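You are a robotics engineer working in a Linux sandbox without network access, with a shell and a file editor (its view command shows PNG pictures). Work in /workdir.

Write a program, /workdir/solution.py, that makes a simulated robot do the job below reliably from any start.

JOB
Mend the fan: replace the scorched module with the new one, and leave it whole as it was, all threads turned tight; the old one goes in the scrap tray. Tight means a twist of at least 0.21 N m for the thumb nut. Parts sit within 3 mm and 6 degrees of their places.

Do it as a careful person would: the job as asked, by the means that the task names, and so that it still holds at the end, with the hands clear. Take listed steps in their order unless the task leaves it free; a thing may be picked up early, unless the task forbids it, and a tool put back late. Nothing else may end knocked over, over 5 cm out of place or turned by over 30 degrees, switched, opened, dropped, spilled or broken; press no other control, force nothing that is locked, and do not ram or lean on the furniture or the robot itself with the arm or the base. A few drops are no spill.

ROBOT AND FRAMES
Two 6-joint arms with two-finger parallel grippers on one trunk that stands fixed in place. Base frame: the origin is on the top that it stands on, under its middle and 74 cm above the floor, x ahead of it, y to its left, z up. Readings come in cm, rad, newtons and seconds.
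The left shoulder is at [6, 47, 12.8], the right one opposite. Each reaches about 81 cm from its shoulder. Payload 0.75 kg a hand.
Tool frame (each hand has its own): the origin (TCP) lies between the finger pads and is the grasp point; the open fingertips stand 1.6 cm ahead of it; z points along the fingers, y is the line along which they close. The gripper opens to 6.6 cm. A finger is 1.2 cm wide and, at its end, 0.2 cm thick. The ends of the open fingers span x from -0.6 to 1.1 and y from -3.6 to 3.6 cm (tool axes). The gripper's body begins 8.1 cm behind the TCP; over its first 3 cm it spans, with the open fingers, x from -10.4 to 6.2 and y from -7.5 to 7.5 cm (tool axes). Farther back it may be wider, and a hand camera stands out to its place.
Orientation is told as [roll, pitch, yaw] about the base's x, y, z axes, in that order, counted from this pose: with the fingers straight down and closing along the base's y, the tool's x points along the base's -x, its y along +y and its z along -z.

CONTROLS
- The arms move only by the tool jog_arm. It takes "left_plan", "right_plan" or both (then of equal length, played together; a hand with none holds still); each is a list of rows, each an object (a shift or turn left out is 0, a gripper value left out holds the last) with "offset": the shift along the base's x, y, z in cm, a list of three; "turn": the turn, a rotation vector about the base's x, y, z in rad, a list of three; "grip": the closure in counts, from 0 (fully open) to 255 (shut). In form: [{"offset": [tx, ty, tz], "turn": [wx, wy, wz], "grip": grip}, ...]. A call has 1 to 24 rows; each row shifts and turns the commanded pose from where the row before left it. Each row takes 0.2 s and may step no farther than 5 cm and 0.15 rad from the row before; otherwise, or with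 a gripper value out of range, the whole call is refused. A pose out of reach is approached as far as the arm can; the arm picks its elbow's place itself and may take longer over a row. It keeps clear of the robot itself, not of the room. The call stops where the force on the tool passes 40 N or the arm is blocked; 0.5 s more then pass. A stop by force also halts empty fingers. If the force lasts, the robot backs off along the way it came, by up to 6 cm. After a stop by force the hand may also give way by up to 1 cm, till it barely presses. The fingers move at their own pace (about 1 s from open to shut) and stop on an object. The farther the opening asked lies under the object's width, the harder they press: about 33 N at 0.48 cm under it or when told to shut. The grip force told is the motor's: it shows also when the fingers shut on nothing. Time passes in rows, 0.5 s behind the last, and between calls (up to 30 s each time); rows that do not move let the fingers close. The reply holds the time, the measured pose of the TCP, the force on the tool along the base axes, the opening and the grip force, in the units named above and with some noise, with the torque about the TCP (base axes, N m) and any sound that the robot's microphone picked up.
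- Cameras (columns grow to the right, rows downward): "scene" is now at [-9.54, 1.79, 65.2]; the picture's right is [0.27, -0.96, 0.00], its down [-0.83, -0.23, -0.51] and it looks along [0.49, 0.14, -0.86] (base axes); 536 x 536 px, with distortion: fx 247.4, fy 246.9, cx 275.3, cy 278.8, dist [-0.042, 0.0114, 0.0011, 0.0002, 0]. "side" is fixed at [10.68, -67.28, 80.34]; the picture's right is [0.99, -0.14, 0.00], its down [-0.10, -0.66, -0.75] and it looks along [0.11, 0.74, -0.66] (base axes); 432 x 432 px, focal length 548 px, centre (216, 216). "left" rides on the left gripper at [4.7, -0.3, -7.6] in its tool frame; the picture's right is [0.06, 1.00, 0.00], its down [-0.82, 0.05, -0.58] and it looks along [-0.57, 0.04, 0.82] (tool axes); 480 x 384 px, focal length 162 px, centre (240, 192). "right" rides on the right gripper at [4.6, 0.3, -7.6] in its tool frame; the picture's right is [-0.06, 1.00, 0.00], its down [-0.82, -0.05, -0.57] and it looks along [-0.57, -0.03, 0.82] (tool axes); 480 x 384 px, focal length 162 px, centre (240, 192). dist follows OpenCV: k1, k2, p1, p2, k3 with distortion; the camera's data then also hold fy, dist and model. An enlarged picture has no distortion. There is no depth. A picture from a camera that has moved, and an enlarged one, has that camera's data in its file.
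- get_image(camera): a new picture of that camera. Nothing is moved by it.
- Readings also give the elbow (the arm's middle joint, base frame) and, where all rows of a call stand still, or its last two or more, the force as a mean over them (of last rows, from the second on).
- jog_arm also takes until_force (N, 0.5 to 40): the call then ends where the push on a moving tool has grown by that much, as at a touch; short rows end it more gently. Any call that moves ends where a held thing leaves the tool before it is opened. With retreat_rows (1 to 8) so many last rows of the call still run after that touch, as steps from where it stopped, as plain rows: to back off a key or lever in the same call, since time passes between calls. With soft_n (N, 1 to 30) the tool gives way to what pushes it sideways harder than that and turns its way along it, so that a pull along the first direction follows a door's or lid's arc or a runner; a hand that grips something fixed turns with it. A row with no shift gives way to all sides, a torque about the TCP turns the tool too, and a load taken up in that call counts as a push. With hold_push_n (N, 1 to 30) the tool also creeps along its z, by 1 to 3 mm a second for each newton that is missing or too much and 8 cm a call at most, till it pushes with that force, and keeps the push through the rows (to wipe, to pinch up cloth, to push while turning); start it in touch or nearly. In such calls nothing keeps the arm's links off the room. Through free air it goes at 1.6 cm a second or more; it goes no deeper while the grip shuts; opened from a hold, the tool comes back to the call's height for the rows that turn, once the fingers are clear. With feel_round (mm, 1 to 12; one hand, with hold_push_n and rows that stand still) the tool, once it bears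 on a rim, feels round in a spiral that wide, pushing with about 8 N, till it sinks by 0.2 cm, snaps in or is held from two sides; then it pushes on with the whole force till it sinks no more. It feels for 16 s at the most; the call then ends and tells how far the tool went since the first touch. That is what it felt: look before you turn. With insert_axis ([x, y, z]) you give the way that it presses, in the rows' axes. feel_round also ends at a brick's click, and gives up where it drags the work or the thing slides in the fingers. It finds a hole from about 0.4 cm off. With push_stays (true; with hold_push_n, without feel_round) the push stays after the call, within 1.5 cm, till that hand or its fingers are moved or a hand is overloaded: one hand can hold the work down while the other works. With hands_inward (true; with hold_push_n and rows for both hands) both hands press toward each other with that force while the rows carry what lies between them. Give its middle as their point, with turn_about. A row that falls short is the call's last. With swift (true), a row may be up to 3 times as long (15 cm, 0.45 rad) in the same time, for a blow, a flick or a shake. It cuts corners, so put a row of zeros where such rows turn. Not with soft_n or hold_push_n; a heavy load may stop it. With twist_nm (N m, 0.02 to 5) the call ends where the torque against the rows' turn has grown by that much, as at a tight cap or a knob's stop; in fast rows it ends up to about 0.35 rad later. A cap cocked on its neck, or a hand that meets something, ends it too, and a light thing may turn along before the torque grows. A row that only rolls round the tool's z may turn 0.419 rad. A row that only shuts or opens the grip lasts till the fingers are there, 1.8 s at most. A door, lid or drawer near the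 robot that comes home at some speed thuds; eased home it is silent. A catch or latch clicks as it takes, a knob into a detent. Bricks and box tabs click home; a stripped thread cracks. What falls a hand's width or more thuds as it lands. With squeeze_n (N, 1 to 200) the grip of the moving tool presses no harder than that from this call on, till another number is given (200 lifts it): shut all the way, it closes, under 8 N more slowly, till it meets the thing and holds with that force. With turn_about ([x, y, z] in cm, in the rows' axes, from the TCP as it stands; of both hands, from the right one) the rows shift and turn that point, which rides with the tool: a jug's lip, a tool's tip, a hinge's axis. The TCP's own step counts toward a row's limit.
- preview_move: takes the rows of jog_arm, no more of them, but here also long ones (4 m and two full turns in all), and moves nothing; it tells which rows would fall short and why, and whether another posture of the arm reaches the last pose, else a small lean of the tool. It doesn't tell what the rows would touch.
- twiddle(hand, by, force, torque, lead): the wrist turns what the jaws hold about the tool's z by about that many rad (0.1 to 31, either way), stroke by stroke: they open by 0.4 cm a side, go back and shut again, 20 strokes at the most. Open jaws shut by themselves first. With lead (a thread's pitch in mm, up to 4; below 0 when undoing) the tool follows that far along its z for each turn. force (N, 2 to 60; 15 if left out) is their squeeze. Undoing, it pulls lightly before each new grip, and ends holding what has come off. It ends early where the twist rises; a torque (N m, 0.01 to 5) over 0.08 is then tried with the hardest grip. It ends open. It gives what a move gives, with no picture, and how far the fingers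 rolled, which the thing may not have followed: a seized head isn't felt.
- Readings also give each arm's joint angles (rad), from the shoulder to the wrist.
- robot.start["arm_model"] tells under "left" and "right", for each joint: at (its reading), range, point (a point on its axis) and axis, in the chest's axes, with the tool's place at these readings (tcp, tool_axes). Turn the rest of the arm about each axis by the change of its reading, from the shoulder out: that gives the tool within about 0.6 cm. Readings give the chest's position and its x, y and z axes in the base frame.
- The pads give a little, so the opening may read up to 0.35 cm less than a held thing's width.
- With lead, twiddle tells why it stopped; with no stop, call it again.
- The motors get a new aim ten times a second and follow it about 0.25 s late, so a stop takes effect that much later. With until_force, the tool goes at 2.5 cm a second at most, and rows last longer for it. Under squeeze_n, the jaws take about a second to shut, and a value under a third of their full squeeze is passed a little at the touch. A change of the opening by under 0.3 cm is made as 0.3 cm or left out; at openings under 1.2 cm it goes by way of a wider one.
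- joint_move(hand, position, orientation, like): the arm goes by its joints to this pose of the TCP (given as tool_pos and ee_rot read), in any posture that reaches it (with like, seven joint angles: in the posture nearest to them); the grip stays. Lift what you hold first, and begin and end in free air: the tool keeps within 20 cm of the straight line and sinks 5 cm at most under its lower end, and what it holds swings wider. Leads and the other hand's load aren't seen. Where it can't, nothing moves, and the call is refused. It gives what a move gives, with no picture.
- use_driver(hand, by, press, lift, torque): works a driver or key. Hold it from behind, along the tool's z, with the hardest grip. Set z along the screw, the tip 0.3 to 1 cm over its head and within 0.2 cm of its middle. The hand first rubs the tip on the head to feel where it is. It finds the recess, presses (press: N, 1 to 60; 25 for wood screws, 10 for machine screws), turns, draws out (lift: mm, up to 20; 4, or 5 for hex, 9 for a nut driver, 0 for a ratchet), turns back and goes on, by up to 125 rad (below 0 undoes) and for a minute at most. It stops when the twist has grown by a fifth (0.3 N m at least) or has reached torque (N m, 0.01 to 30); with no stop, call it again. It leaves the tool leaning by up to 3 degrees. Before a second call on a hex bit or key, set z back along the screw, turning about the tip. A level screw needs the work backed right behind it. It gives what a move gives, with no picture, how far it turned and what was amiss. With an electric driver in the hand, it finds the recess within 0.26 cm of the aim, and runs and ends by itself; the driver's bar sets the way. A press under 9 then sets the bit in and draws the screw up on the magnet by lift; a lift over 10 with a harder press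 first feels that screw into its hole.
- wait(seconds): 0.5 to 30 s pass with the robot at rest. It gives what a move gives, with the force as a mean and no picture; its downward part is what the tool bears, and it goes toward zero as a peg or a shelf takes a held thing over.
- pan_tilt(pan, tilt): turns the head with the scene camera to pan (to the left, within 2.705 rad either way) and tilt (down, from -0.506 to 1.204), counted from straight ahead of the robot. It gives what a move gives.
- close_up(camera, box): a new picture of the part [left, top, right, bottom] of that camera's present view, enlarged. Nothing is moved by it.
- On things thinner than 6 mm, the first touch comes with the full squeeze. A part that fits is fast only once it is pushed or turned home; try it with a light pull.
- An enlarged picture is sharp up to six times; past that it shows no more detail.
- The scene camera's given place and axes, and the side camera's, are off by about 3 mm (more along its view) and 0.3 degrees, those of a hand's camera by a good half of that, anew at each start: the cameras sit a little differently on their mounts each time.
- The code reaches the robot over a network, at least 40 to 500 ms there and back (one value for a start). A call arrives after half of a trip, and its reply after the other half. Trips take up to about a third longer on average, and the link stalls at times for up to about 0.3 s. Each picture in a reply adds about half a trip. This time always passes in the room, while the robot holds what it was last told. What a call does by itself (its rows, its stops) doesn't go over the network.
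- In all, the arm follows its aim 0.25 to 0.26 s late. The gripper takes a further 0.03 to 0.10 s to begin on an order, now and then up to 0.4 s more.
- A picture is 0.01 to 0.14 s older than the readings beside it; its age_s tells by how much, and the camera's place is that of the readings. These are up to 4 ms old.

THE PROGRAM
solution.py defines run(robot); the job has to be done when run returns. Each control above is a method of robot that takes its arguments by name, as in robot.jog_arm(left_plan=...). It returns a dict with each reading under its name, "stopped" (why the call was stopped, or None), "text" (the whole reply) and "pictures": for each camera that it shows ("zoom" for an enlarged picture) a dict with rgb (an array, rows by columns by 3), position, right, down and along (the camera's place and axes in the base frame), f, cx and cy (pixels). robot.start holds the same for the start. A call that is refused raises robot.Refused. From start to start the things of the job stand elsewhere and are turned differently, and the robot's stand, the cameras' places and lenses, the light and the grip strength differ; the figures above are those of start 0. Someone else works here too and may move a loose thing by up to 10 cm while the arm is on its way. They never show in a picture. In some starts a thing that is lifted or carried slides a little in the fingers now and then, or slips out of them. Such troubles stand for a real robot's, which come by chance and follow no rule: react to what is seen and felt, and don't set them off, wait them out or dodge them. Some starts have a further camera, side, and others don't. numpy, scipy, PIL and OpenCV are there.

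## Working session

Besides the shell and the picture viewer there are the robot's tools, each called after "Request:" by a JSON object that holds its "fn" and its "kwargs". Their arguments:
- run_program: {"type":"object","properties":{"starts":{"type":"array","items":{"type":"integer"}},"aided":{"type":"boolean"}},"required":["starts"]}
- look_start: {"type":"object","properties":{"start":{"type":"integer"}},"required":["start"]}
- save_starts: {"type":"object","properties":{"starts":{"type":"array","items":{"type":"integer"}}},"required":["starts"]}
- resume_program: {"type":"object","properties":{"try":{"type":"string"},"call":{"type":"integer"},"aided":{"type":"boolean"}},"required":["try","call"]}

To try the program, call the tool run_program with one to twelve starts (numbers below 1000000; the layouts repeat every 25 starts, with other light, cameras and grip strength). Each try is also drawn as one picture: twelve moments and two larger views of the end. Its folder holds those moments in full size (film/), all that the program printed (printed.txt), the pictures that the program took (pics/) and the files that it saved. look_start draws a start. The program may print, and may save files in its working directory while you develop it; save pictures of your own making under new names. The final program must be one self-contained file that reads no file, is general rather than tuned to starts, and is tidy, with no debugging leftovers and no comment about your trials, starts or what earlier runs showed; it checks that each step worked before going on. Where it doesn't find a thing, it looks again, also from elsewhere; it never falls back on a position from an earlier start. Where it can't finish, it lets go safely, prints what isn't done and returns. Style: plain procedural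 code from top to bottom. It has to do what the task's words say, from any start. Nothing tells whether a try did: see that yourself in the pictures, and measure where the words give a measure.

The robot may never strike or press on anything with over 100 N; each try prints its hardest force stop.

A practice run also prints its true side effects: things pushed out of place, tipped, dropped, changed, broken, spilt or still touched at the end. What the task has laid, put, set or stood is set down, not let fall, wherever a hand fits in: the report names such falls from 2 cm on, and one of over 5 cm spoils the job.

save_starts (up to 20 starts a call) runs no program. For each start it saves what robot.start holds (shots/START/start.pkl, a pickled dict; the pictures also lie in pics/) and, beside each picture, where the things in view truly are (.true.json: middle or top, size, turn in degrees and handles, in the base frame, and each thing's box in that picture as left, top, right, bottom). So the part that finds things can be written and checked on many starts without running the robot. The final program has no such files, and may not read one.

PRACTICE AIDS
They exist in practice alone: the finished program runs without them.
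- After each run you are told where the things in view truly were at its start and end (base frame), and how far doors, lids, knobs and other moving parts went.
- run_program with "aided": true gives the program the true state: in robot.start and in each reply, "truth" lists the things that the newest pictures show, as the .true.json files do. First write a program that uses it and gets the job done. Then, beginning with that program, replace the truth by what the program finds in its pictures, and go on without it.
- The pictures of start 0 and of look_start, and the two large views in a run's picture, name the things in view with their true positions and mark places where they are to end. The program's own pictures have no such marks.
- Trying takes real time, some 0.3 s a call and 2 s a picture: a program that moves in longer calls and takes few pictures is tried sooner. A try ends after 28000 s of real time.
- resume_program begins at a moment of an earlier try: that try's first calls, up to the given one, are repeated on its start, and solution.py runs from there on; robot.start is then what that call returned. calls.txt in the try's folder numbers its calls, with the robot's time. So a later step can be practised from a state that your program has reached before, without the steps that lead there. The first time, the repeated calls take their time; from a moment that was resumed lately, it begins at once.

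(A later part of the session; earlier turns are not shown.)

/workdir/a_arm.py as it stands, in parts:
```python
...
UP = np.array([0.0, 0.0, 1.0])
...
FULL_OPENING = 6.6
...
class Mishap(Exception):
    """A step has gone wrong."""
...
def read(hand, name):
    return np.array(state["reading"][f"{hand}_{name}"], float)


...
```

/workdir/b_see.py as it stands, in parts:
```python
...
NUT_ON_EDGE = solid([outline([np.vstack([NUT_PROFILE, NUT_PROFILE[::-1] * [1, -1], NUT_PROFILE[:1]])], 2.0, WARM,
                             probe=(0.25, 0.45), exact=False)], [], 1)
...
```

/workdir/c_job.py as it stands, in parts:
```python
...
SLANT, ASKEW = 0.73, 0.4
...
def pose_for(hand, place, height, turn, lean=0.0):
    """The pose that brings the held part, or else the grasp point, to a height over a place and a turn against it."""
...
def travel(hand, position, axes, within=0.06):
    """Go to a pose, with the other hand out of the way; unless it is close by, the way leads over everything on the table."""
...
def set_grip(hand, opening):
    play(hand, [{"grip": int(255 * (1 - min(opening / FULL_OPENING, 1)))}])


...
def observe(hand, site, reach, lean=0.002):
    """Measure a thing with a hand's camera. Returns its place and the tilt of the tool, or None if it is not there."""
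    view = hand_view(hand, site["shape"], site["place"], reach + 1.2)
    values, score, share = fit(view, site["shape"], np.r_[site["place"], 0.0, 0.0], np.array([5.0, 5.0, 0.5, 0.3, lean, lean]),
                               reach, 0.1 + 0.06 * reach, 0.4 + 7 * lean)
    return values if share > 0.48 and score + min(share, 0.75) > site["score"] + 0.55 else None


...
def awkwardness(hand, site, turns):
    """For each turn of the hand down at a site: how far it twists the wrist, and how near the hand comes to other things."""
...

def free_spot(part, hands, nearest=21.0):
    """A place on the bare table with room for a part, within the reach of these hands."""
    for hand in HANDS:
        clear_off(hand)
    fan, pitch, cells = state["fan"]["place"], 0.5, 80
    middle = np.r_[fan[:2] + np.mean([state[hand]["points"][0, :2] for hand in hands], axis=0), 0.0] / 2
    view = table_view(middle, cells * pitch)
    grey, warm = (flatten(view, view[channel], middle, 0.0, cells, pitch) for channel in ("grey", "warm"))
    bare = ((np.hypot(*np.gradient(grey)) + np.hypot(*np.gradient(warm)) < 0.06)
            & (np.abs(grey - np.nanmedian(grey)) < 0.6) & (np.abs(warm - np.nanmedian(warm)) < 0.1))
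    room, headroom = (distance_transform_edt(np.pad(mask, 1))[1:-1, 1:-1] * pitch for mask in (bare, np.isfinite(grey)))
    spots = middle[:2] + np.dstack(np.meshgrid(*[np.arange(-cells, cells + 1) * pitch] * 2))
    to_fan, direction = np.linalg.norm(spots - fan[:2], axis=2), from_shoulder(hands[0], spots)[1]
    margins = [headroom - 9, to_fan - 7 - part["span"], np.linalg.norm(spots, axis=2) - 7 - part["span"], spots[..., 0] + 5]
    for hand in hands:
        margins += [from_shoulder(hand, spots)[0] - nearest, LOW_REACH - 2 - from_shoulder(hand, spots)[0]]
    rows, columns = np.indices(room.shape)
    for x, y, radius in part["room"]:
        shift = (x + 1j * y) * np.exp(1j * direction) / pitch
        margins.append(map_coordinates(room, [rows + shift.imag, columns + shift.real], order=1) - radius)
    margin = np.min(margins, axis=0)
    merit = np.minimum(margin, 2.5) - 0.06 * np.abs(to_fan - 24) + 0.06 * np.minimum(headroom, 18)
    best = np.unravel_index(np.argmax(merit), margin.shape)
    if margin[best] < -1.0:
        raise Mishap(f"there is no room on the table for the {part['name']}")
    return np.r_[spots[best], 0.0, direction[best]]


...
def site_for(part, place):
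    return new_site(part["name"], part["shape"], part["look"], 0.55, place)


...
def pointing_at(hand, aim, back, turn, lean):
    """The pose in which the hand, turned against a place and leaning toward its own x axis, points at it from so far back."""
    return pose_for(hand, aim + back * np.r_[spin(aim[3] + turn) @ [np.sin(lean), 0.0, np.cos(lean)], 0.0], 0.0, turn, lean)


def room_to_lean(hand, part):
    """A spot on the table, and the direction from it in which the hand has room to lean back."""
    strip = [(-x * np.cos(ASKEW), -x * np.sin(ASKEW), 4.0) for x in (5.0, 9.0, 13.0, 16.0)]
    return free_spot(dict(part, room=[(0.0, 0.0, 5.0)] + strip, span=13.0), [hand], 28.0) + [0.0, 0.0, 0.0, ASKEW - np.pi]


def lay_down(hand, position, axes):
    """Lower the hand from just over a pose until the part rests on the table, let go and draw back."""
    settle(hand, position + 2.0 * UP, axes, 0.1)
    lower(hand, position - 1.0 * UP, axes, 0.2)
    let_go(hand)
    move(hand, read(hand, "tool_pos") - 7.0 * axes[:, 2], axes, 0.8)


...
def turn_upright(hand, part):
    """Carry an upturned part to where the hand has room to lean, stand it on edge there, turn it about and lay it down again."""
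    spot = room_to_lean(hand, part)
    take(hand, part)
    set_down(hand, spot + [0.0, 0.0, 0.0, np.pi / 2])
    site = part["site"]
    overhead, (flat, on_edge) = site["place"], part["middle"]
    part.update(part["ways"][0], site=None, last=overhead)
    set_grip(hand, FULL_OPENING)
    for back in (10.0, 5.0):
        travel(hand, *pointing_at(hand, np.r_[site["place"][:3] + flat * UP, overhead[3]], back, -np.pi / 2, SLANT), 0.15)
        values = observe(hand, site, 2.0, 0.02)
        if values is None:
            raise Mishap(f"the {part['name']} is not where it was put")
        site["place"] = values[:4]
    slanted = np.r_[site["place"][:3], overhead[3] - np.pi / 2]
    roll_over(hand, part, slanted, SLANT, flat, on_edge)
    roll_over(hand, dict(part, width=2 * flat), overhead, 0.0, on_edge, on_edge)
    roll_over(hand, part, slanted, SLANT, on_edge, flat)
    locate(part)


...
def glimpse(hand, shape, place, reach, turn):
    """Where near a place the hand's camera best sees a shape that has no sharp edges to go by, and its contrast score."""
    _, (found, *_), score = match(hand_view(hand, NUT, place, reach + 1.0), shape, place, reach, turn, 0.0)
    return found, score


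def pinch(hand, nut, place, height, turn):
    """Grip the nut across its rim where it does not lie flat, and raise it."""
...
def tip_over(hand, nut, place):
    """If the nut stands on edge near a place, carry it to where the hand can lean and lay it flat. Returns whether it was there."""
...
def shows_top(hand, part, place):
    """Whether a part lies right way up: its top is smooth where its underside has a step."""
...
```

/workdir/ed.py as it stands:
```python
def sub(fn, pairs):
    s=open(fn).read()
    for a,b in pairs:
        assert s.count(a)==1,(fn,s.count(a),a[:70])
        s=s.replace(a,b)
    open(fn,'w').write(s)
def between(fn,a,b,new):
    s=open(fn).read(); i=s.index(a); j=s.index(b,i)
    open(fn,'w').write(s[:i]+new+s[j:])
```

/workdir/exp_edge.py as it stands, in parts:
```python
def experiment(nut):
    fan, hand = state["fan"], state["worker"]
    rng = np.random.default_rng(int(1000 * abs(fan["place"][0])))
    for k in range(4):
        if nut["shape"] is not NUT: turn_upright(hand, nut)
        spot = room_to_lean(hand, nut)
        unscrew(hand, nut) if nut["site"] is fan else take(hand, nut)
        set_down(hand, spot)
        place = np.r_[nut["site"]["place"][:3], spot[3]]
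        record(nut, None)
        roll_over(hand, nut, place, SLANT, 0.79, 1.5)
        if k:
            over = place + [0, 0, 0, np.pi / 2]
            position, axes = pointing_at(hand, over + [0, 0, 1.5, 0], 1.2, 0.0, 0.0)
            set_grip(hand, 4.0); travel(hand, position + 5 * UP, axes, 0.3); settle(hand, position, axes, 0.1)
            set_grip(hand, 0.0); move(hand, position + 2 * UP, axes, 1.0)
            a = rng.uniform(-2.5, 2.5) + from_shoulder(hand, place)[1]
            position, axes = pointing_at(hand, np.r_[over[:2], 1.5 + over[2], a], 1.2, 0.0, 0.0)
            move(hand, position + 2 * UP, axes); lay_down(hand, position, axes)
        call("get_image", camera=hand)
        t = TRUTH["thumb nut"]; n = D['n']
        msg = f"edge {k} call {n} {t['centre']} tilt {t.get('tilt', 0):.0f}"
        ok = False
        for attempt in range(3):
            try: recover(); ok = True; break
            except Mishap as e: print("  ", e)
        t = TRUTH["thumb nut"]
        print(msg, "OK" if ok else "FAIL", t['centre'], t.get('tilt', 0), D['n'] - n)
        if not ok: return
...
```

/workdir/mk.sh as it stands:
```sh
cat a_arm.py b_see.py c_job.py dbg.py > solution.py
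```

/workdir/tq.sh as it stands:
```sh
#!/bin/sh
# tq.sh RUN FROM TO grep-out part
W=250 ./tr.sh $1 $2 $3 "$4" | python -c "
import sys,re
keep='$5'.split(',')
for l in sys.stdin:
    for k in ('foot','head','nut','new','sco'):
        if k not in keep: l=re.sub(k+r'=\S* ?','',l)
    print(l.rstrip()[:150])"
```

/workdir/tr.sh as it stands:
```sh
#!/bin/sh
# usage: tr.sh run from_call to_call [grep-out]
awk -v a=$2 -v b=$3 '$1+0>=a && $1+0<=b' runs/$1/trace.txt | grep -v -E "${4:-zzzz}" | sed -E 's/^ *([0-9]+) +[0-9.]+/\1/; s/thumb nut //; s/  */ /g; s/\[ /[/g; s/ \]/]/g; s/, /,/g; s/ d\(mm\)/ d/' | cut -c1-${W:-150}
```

Request:
{"fn": "run_program", "kwargs": {"starts": [1202,1207,1211,1218], "aided": true}}

```text
start 1202: the program ran to its end; ended at 1156 s after 803 calls; force stops 0; side effects: sf nut is still touched; picture: runs/048_start1202/film.png
truly, at the start (base frame, cm): stove fan foot middle [22.1, 18.0, 6.1], turned 157.0 degrees; new module middle [10.0, 7.8, 1.7], turned -150.0 degrees; stove fan head middle [22.8, 19.6, 9.0], turned 157.0 degrees; thumb nut middle [22.1, 18.0, 12.0], turned 157.0 degrees; scorched module middle [22.1, 18.0, 6.5], turned 157.0 degrees; scrap top [28.2, 35.2, 0.4], turned -108.0 degrees; left curio cabinet left door middle [50.7, -62.7, 26.0], turned to 0.0 degrees (shut 0.0, open 100.0); scrap tray middle [28.2, 35.2, 1.1], turned -108.0 degrees; green swivel arm middle [49.1, 42.1, 1.2], turned -45.0 degrees; tower knob middle [48.7, 61.0, 1.2], turned -135.0 degrees; blue swivel arm middle [55.5, 48.4, 1.2], turned -45.0 degrees; dog biscuit middle [53.7, 65.1, 0.8], turned -135.0 degrees
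truly, at the end (base frame, cm): stove fan foot middle [22.0, 18.1, 6.1], turned 158.0 degrees; new module middle [10.0, 7.8, 1.7], turned -150.0 degrees; stove fan head middle [22.7, 19.7, 9.0], turned 158.0 degrees; thumb nut middle [-4.1, 16.3, 0.8], turned 81.0 degrees; scorched module middle [22.0, 18.1, 6.5], turned 158.0 degrees; scrap top [28.2, 35.2, 0.4], turned -108.0 degrees; module rest middle [10.0, 7.8, 0.7], turned -150.0 degrees; left curio cabinet left door middle [50.7, -62.7, 26.0], turned to 0.0 degrees (shut 0.0, open 100.0); scrap tray middle [28.2, 35.2, 1.1], turned -108.0 degrees
truly, parts that move: left curio cabinet left door turns from 0 (shut) to 100 (open) degrees: 0 at the start, 0 to 0 on the way, 0 at the end
edge 0 call 266 [37.0, 64.2, 0.8] tilt 0 OK [37.0, 64.2, 0.8] 0 29
   stopped in row 4 (left hand): the held thing left the tool; the commanded pose is now the measured one
   the fingers have missed the thumb nut
edge 1 call 412 [-3.0, 19.3, 1.5] tilt 90 OK [36.2, 62.5, 0.8] 0 294
exp something is in the way of the left hand

start 1207: the program ran to its end; ended at 513 s after 360 calls; force stops 0; side effects: none; picture: runs/048_start1207/film.png
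truly, at the start (base frame, cm): stove fan foot middle [22.8, 7.6, 6.1], turned -165.0 degrees; new module middle [9.3, 12.3, 1.7], turned -145.0 degrees; stove fan head middle [22.4, 9.3, 9.0], turned -165.0 degrees; thumb nut middle [22.8, 7.6, 12.0], turned -165.0 degrees; scrap top [26.3, 35.7, 0.4], turned -137.0 degrees; left curio cabinet left door middle [50.7, -62.7, 26.0], turned to 0.0 degrees (shut 0.0, open 100.0); scrap tray middle [26.3, 35.7, 1.1], turned -137.0 degrees; model car middle [55.5, -52.7, 9.0], turned 120.0 degrees; green swivel arm middle [49.1, 42.1, 1.2], turned -45.0 degrees; tower knob middle [48.7, 61.0, 1.2], turned -135.0 degrees; blue swivel arm middle [55.5, 48.4, 1.2], turned -45.0 degrees; stove fan leaflet middle [38.4, -4.9, 13.3], turned -134.0 degrees
truly, at the end (base frame, cm): stove fan foot middle [22.8, 8.2, 6.1], turned -156.0 degrees; new module middle [9.3, 12.3, 1.7], turned -145.0 degrees; stove fan head middle [22.0, 9.9, 9.0], turned -157.0 degrees; thumb nut middle [-4.7, 19.2, 1.6], turned 4.0 degrees; scorched module middle [22.7, 8.3, 6.5], turned -157.0 degrees; scrap top [26.3, 35.7, 0.4], turned -137.0 degrees; scrap tray middle [26.3, 35.7, 1.1], turned -137.0 degrees; left curio cabinet left door middle [50.7, -62.7, 26.0], turned to 0.0 degrees (shut 0.0, open 100.0); green swivel arm middle [49.1, 42.1, 1.2], turned -45.0 degrees; model car middle [55.5, -52.7, 9.0], turned 120.0 degrees; blue swivel arm middle [55.5, 48.4, 1.2], turned -45.0 degrees; tower knob middle [48.7, 61.0, 1.2], turned -135.0 degrees; stove fan leaflet middle [38.4, -4.9, 13.3], turned -134.0 degrees
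truly, parts that move: left curio cabinet left door turns from 0 (shut) to 100 (open) degrees: 0 at the start, 0 to 0 on the way, 0 at the end
   there is no room on the table for the thumb nut
   there is no room on the table for the thumb nut
   there is no room on the table for the thumb nut
edge 0 call 288 [-4.7, 19.2, 1.6] tilt 90 FAIL [-4.7, 19.2, 1.6] 90 72

start 1211: the program ran to its end; ended at 1654 s after 1051 calls; force stops 0; side effects: none; picture: runs/048_start1211/film.png
truly, at the start (base frame, cm): stove fan foot middle [10.9, 28.7, 6.1], turned 174.0 degrees; new module middle [1.2, 17.2, 1.7], turned -155.0 degrees; stove fan head middle [11.1, 30.4, 9.0], turned 174.0 degrees; thumb nut middle [10.9, 28.7, 12.0], turned 174.0 degrees; scorched module middle [10.9, 28.7, 6.5], turned 174.0 degrees; scrap top [29.6, 17.4, 0.4], turned 169.0 degrees; left curio cabinet left door middle [50.7, -62.7, 26.0], turned to 0.0 degrees (shut 0.0, open 100.0); green swivel arm middle [49.1, 42.1, 1.2], turned -45.0 degrees; blue swivel arm middle [55.5, 48.4, 1.2], turned -45.0 degrees; scrap tray middle [29.6, 17.4, 1.1], turned 169.0 degrees; tower knob middle [48.7, 61.0, 1.2], turned -135.0 degrees; dog biscuit middle [53.7, 65.1, 0.8], turned -135.0 degrees
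truly, at the end (base frame, cm): stove fan foot middle [10.7, 28.8, 6.1], turned 174.0 degrees; new module middle [1.2, 17.2, 1.7], turned -155.0 degrees; stove fan head middle [10.9, 30.6, 9.0], turned 174.0 degrees; thumb nut middle [33.8, 65.5, 0.8], turned 178.0 degrees; scorched module middle [10.7, 28.8, 6.5], turned 174.0 degrees; scrap top [29.6, 17.4, 0.4], turned 169.0 degrees; tower knob middle [48.7, 61.0, 1.2], turned -135.0 degrees; dog biscuit middle [53.7, 65.1, 0.8], turned -135.0 degrees; left curio cabinet left door middle [50.7, -62.7, 26.0], turned to 0.0 degrees (shut 0.0, open 100.0); blue swivel arm middle [55.5, 48.4, 1.2], turned -45.0 degrees; green swivel arm middle [49.1, 42.1, 1.2], turned -45.0 degrees; treat tower board middle [71.1, 63.3, 6.4], turned -135.0 degrees
truly, parts that move: left curio cabinet left door turns from 0 (shut) to 100 (open) degrees: 0 at the start, 0 to 0 on the way, 0 at the end
edge 0 call 282 [38.1, 56.9, 1.6] tilt 90 OK [32.9, 66.7, 0.8] 0 112
edge 1 call 506 [37.7, 55.9, 1.5] tilt 90 OK [34.1, 65.1, 0.8] 0 108
edge 2 call 727 [37.2, 54.3, 1.5] tilt 90 OK [34.0, 65.2, 0.8] 0 112
edge 3 call 944 [37.5, 55.2, 1.5] tilt 90 OK [33.8, 65.5, 0.8] 0 107

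start 1218: the program ran to its end; ended at 346 s after 248 calls; force stops 0; side effects: none; picture: runs/048_start1218/film.png
truly, at the start (base frame, cm): stove fan foot middle [25.1, 9.1, 6.1], turned -132.0 degrees; new module middle [9.9, 9.2, 1.7], turned -130.0 degrees; stove fan head middle [23.8, 10.3, 9.0], turned -132.0 degrees; thumb nut middle [25.1, 9.1, 12.0], turned -132.0 degrees; scrap top [18.4, 23.9, 0.4], turned 130.0 degrees; green swivel arm middle [49.1, 42.1, 1.2], turned -45.0 degrees; blue swivel arm middle [55.5, 48.4, 1.2], turned -45.0 degrees; left curio cabinet left door middle [50.7, -62.7, 26.0], turned to 0.0 degrees (shut 0.0, open 100.0); tower knob middle [48.7, 61.0, 1.2], turned -135.0 degrees; scrap tray middle [18.4, 23.9, 1.1], turned 130.0 degrees; dog biscuit middle [53.7, 65.1, 0.8], turned -135.0 degrees; stove fan leaflet middle [38.2, -6.1, 13.3], turned -134.0 degrees
truly, at the end (base frame, cm): stove fan foot middle [24.8, 9.6, 6.1], turned -130.0 degrees; new module middle [9.9, 9.2, 1.7], turned -130.0 degrees; stove fan head middle [23.5, 10.7, 9.0], turned -130.0 degrees; thumb nut middle [40.4, 63.3, 0.8], turned -51.0 degrees; scrap top [18.4, 23.9, 0.4], turned 130.0 degrees; tower knob middle [48.7, 61.0, 1.2], turned -135.0 degrees; green swivel arm middle [49.1, 42.1, 1.2], turned -45.0 degrees; dog biscuit middle [53.7, 65.1, 0.8], turned -135.0 degrees; blue swivel arm middle [55.5, 48.4, 1.2], turned -45.0 degrees; left curio cabinet left door middle [50.7, -62.7, 26.0], turned to 0.0 degrees (shut 0.0, open 100.0); treat tower board middle [71.1, 63.3, 6.4], turned -135.0 degrees; scrap tray middle [18.4, 23.9, 1.1], turned 130.0 degrees; stove fan leaflet middle [38.2, -6.1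, 13.3], turned -134.0 degrees
truly, parts that move: left curio cabinet left door turns from 0 (shut) to 100 (open) degrees: 0 at the start, 0 to 0 on the way, 0 at the end
exp the fingers have missed the thumb nut
```

```bash
cd /workdir; ./tq.sh 048_start1202 230 999 'zzz' nut | grep -v "fit#\|lift\|search\|> roll\|> set_\|> take\|lies_at" | head -120
```

```text
239 < lower left -0.03 side [-0.05 0.56] tcp [34.29 61. 1.71] F [1.6 0. 3.1] Tz 0.21
240 < grasp w 2.7 tcp [34.24 61.01 1.68] F [-0.2 0.3 3.3] Tz -0.07 nut=[34.9,61.4,0.8]/-124.0
263 < lower left -0.08 side [-0.34 -1.05] tcp [34.22 60.79 1.31] F [-1.1 -0.2 4.] Tz 0.01
265 < roll_over nut=[37.0,64.2,0.8]/29.0
266 > recover
286 > locate thumb nut
291 guess [36.92 64.39 0. 0.12] nut=[37.0,64.2,0.8]/29.0
295 < shows_top True
295 < locate nut=[37.0,64.2,0.8]/29.0
295 < recover nut=[37.0,64.2,0.8]/29.0
295 PRINT edge 0 call 266 [37.0,64.2,0.8] tilt 0 OK [37.0,64.2,0.8] 0 29
300 < free_spot [-5.22 19.15 0. -1.95]
324 < grasp w 2.96 tcp [36.97 64.6 2.26] F [-7.3 -3.1 0.5] Tz 0.0 nut=[37.0,64.2,0.8]/29.0
327 < take nut=[37.1,64.3,2.2]/28.0
339 < lower left 0.01 side [-0.08 -0.5] tcp [-5.21 19.07 3.13] F [-1.5 -1. 3.2] Tz 0.02
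344 < lower left 1.68 side [-0.18 -1.2] tcp [-5.22 19. 2.3] F [-0.4 2.1 0.4] Tz -0.09
349 < set_down nut=[-4.1,19.8,0.8]/89.0
359 < lower left -0.09 side [-0.13 1.37] tcp [-5.25 20.09 1.78] F [0.1 0.6 0.6] Tz 0.05
360 < grasp w 2.78 tcp [-5.38 20.15 1.72] F [-1. -1.4 1.8] Tz 0.05 nut=[-4.1,19.9,0.8]/85.0
381 < lower left -0.05 side [0.48 0.14] tcp [-5.19 20.03 1.46] F [1.2 -1.4 1.4] Tz -0.05
383 < roll_over nut=[-4.6,18.5,1.6]/-178.0T90
409 < lower left 0.90 side [-1.07 -2.13] tcp [-5.33 18.94 2.78] F [2.6 7.3 1.1] Tz -0.03
412 > recover
427 > locate thumb nut
433 guess [-3.69 18.41 0. 0.22] nut=[-3.0,19.3,1.5]/-34.0T90
438 > tip_over thumb nut
439 < glimpse (array([-4.44,18.41,0. ,0.92]),np.float32(0.8901499)) nut=[-3.0,19.3,1.5]/-34.0T90
444 < free_spot [34.78 61.65 0. 0.47]
449 < glimpse (array([-4.57,18.16,0. ,0.92]),np.float32(0.88916546)) nut=[-3.0,19.3,1.5]/-34.0T90
449 > pinch thumb nut
453 < grasp w 2.93 tcp [-4.51 18.12 2.74] F [0.2 -0.1 2.2] Tz -0.06 nut=[-3.1,19.4,1.5]/-35.0T90
458 < pinch nut=[-3.1,19.4,3.5]/-34.0T90
476 < lower left 0.93 side [-0.07 0.27] tcp [34.77 61.68 2.63] F [-1.4 -0.2 3.8] Tz 0.06
487 < lower left 0.05 side [-0.42 0.99] tcp [34.22 61.14 2.44] F [0.9 0.6 3.1] Tz -0.08
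488 < grasp w 2.55 tcp [34.23 61.27 2.55] F [-1.6 -0.3 7.3] Tz -0.01 nut=[34.9,61.9,1.5]/-35.0T90
489 STOP jog_arm stopped in row 4 (left hand): the held thing left the tool; the commanded pose is now the measured one
489 PRINT stopped in row 4 (left hand): the held thing left the tool; the commanded pose is now the measured one
489 > recover
511 > locate thumb nut
517 guess [35.57 62.23 0. -0.18] nut=[35.2,61.7,1.6]/-36.0T90
522 > tip_over thumb nut
523 < glimpse (array([34.95,61.73,0. ,0.92]),np.float32(0.9405623)) nut=[35.2,61.7,1.6]/-36.0T90
528 < free_spot [-3.72 19.15 0. -1.91]
533 < glimpse (array([34.95,61.73,0. ,0.87]),np.float32(0.8870223)) nut=[35.2,61.7,1.6]/-36.0T90
533 > pinch thumb nut
537 < grasp w 2.93 tcp [34.99 61.72 2.61] F [2.6 1.4 5.2] Tz 0.04 nut=[35.3,61.7,1.5]/-36.0T90
542 < pinch nut=[35.2,61.7,3.7]/-37.0T90
562 < lower left 0.97 side [-0.07 0.27] tcp [-3.73 19.18 2.67] F [1. 5.6 4.7] Tz -0.04
575 < lower left -0.03 side [0.84 -0.32] tcp [-3.69 19.92 2.36] F [0. -2.1 2.5] Tz 0.0
576 PRINT the fingers have missed the thumb nut
576 > recover
600 > locate thumb nut
607 guess [-1.93 19.66 0. 0.17] nut=[-2.2,20.1,1.6]/-162.0T90
612 > tip_over thumb nut
613 < glimpse (array([-3.43,19.53,0. ,-1.28]),np.float32(0.974036)) nut=[-2.2,20.1,1.6]/-162.0T90
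618 < free_spot [34.78 61.65 0. 0.47]
623 < glimpse (array([-3.43,19.41,0. ,-1.33]),np.float32(0.90219754)) nut=[-2.2,20.1,1.6]/-162.0T90
623 > pinch thumb nut
633 < grasp w 2.96 tcp [-3.4 19.52 2.61] F [0.4 0. 3.7] Tz 0.05 nut=[-2.1,20.1,1.5]/-163.0T90
638 < pinch nut=[-2.3,20.0,3.6]/-163.0T90
656 < lower left 0.90 side [0.43 -0.23] tcp [34.82 61.63 2.6] F [-5.8 -3.1 3.5] Tz -0.11
671 < lower left 0.03 side [-0.62 -0.81] tcp [34.2 60.96 2.42] F [1.2 -1.3 2.2] Tz 0.11
672 < grasp w 2.67 tcp [34.19 61.06 2.37] F [0.7 0.4 5.3] Tz 0.02 nut=[34.9,61.7,1.6]/-34.0T90
694 < lower left 0.64 side [1.59 0.17] tcp [34.38 61.01 1.26] F [-2.9 -0.4 2.1] Tz -0.03
696 < roll_over nut=[36.2,62.5,0.8]/-129.0
696 < tip_over nut=[36.2,62.5,0.8]/-129.0
696 > locate thumb nut
701 guess [36.05 62.68 0. 0.12] nut=[36.2,62.5,0.8]/-129.0
706 < shows_top True
706 < locate nut=[36.2,62.5,0.8]/-129.0
706 < locate nut=[36.2,62.5,0.8]/-129.0
706 < recover nut=[36.2,62.5,0.8]/-129.0
706 PRINT edge 1 call 412 [-3.0,19.3,1.5] tilt 90 OK [36.2,62.5,0.8] 0 294
711 < free_spot [-5.22 19.15 0. -1.95]
732 < grasp w 2.96 tcp [36.34 63.05 2.19] F [3.7 1.9 -0.2] Tz 0.02 nut=[36.3,62.6,0.8]/-129.0
735 < take nut=[36.2,62.6,2.3]/-129.0
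747 < lower left -0.13 side [1.11 -0.15] tcp [-5.09 19.23 3.01] F [0. -0.1 3.3] Tz 0.05
751 < lower left 1.61 side [-0.89 0.85] tcp [-5.29 19.33 2.25] F [-0.1 1.9 2.7] Tz -0.1
756 < set_down nut=[-4.1,20.0,0.8]/-82.0
769 < lower left -0.01 side [-0.33 0.77] tcp [-5.27 20.03 1.78] F [0. 0.2 1.] Tz 0.0
770 < grasp w 2.7 tcp [-5.31 20. 1.79] F [-0.8 0. 1.8] Tz 0.14 nut=[-4.1,19.9,0.8]/-81.0
794 < lower left 0.09 side [-2.22 -1.16] tcp [-5.46 19.9 1.53] F [-0.8 -1.9 3.8] Tz 0.02
796 < roll_over nut=[-4.1,16.3,0.8]/81.0
803 PRINT exp something is in the way of the left hand
803 END nut=[-4.1,16.3,0.8]/81.0
```

```bash
cd /workdir && ./tq.sh 048_start1218 195 999 'zzz' nut | grep -v "fit#\|search" | head -40; ./tq.sh 048_start1207 195 999 'zzz' nut | grep -v "fit#\|search\|lift" | head -40
```

```text
205 < grasp w 2.93 tcp [25.12 9.93 13.93] F [4.5 -10.2 0.9] Tz 0.02 nut=[24.9,9.4,12.6]/-130.0
206 < bear_down 9.1 tcp [25.12 9.93 13.93] F [5.9 -9.9 8.7] Tz 0.02
208 < turn_nut False q6 2.70 seat 11.87 tcp [25.14 10.21 13.92] F [2.6 -3.8 0.5] Tz -0.03
211 < lift side [-0.7 -0.2] tcp [25.07 10.19 15.1] F [-0.9 -0.7 -7.2] Tz 0.0
212 < unscrew nut=[24.7,9.6,13.8]/-180.0
212 > set_down
225 < lower left -0.03 side [0.03 1.22] tcp [38.11 56.34 2.97] F [1.3 0.8 3.1] Tz 0.06
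230 < lower left 1.53 side [0.43 1.22] tcp [38.15 56.34 2.03] F [3.7 2.2 4.3] Tz 0.07
234 < lift side [0.63 0.62] tcp [38.17 56.28 5.49] F [-1. -0.3 -6.] Tz -0.01
235 < lies_at True
235 < set_down nut=[38.3,56.6,0.8]/-52.0
235 > roll_over thumb nut
247 < lower left 0.01 side [-0.49 1.96] tcp [37.59 56.01 1.73] F [2.6 0.3 3.1] Tz 0.0
248 PRINT exp the fingers have missed the thumb nut
248 END nut=[40.4,63.3,0.8]/-51.0
201 < grasp w 2.98 tcp [22.62 7.79 13.78] F [5.9 -11.4 0.] Tz -0.04 nut=[22.8,8.0,12.5]/-113.0
202 < bear_down 10.0 tcp [22.62 7.8 13.78] F [4.6 -11.8 9.7] Tz 0.0
204 < turn_nut False q6 2.66 seat 11.85 tcp [22.67 8.08 13.81] F [0.9 -0.7 0.3] Tz -0.03
221 < grasp w 2.95 tcp [22.71 8. 14.24] F [1.8 -3. -0.4] Tz -0.06 nut=[22.8,8.2,12.6]/-164.0
224 < bear_down 16.4 tcp [22.7 7.99 14.23] F [0.3 -2. 11.6] Tz -0.02
226 < turn_nut False q6 2.72 seat 11.87 tcp [22.7 8. 14.23] F [1.6 -3.8 0.1] Tz 0.01
230 < unscrew nut=[22.8,8.2,13.8]/146.0
230 > set_down
242 < lower left -0.04 side [0.94 0.04] tcp [-4.97 19.12 3.24] F [-0.8 -2.3 2.8] Tz 0.05
248 < lower left 1.66 side [-0.16 -1.26] tcp [-5.08 18.99 2.44] F [0.6 1.3 0.6] Tz 0.01
253 < lies_at True
253 < set_down nut=[-4.7,19.3,0.8]/148.0
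253 > roll_over thumb nut
265 < lower left 0.00 side [0.05 0.24] tcp [-5.1 20.01 1.85] F [-1.4 -0.4 2.2] Tz 0.16
266 < grasp w 2.95 tcp [-5.18 20.13 1.74] F [0.7 0. 1.6] Tz -0.15 nut=[-4.6,19.3,0.8]/149.0
285 < lower left 1.08 side [0.16 -1.09] tcp [-5.09 19.94 2.57] F [1.5 0.2 6.3] Tz -0.06
287 < roll_over nut=[-4.7,19.2,1.6]/4.0T90
288 > recover
307 > locate thumb nut
313 guess [-3.84 19.17 0. 0.02] nut=[-4.7,19.2,1.6]/4.0T90
318 > tip_over thumb nut
319 < glimpse (array([-4.96,19.29,0. ,-1.58]),np.float32(0.9654059)) nut=[-4.7,19.2,1.6]/4.0T90
324 PRINT there is no room on the table for the thumb nut
324 > recover
328 > locate thumb nut
331 guess [-4.09 19.17 0. 0.02] nut=[-4.7,19.2,1.6]/4.0T90
336 > tip_over thumb nut
337 < glimpse (array([-4.96,19.29,0. ,-1.58]),np.float32(0.96552294)) nut=[-4.7,19.2,1.6]/4.0T90
342 PRINT there is no room on the table for the thumb nut
342 > recover
346 > locate thumb nut
349 guess [-3.96 19.17 0. 0.02] nut=[-4.7,19.2,1.6]/4.0T90
354 > tip_over thumb nut
355 < glimpse (array([-4.96,19.42,0. ,-1.58]),np.float32(0.9738571)) nut=[-4.7,19.2,1.6]/4.0T90
360 PRINT there is no room on the table for the thumb nut
360 PRINT edge 0 call 288 [-4.7,19.2,1.6] tilt 90 FAIL [-4.7,19.2,1.6] 90 72
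360 END nut=[-4.7,19.2,1.6]/4.0T90
```

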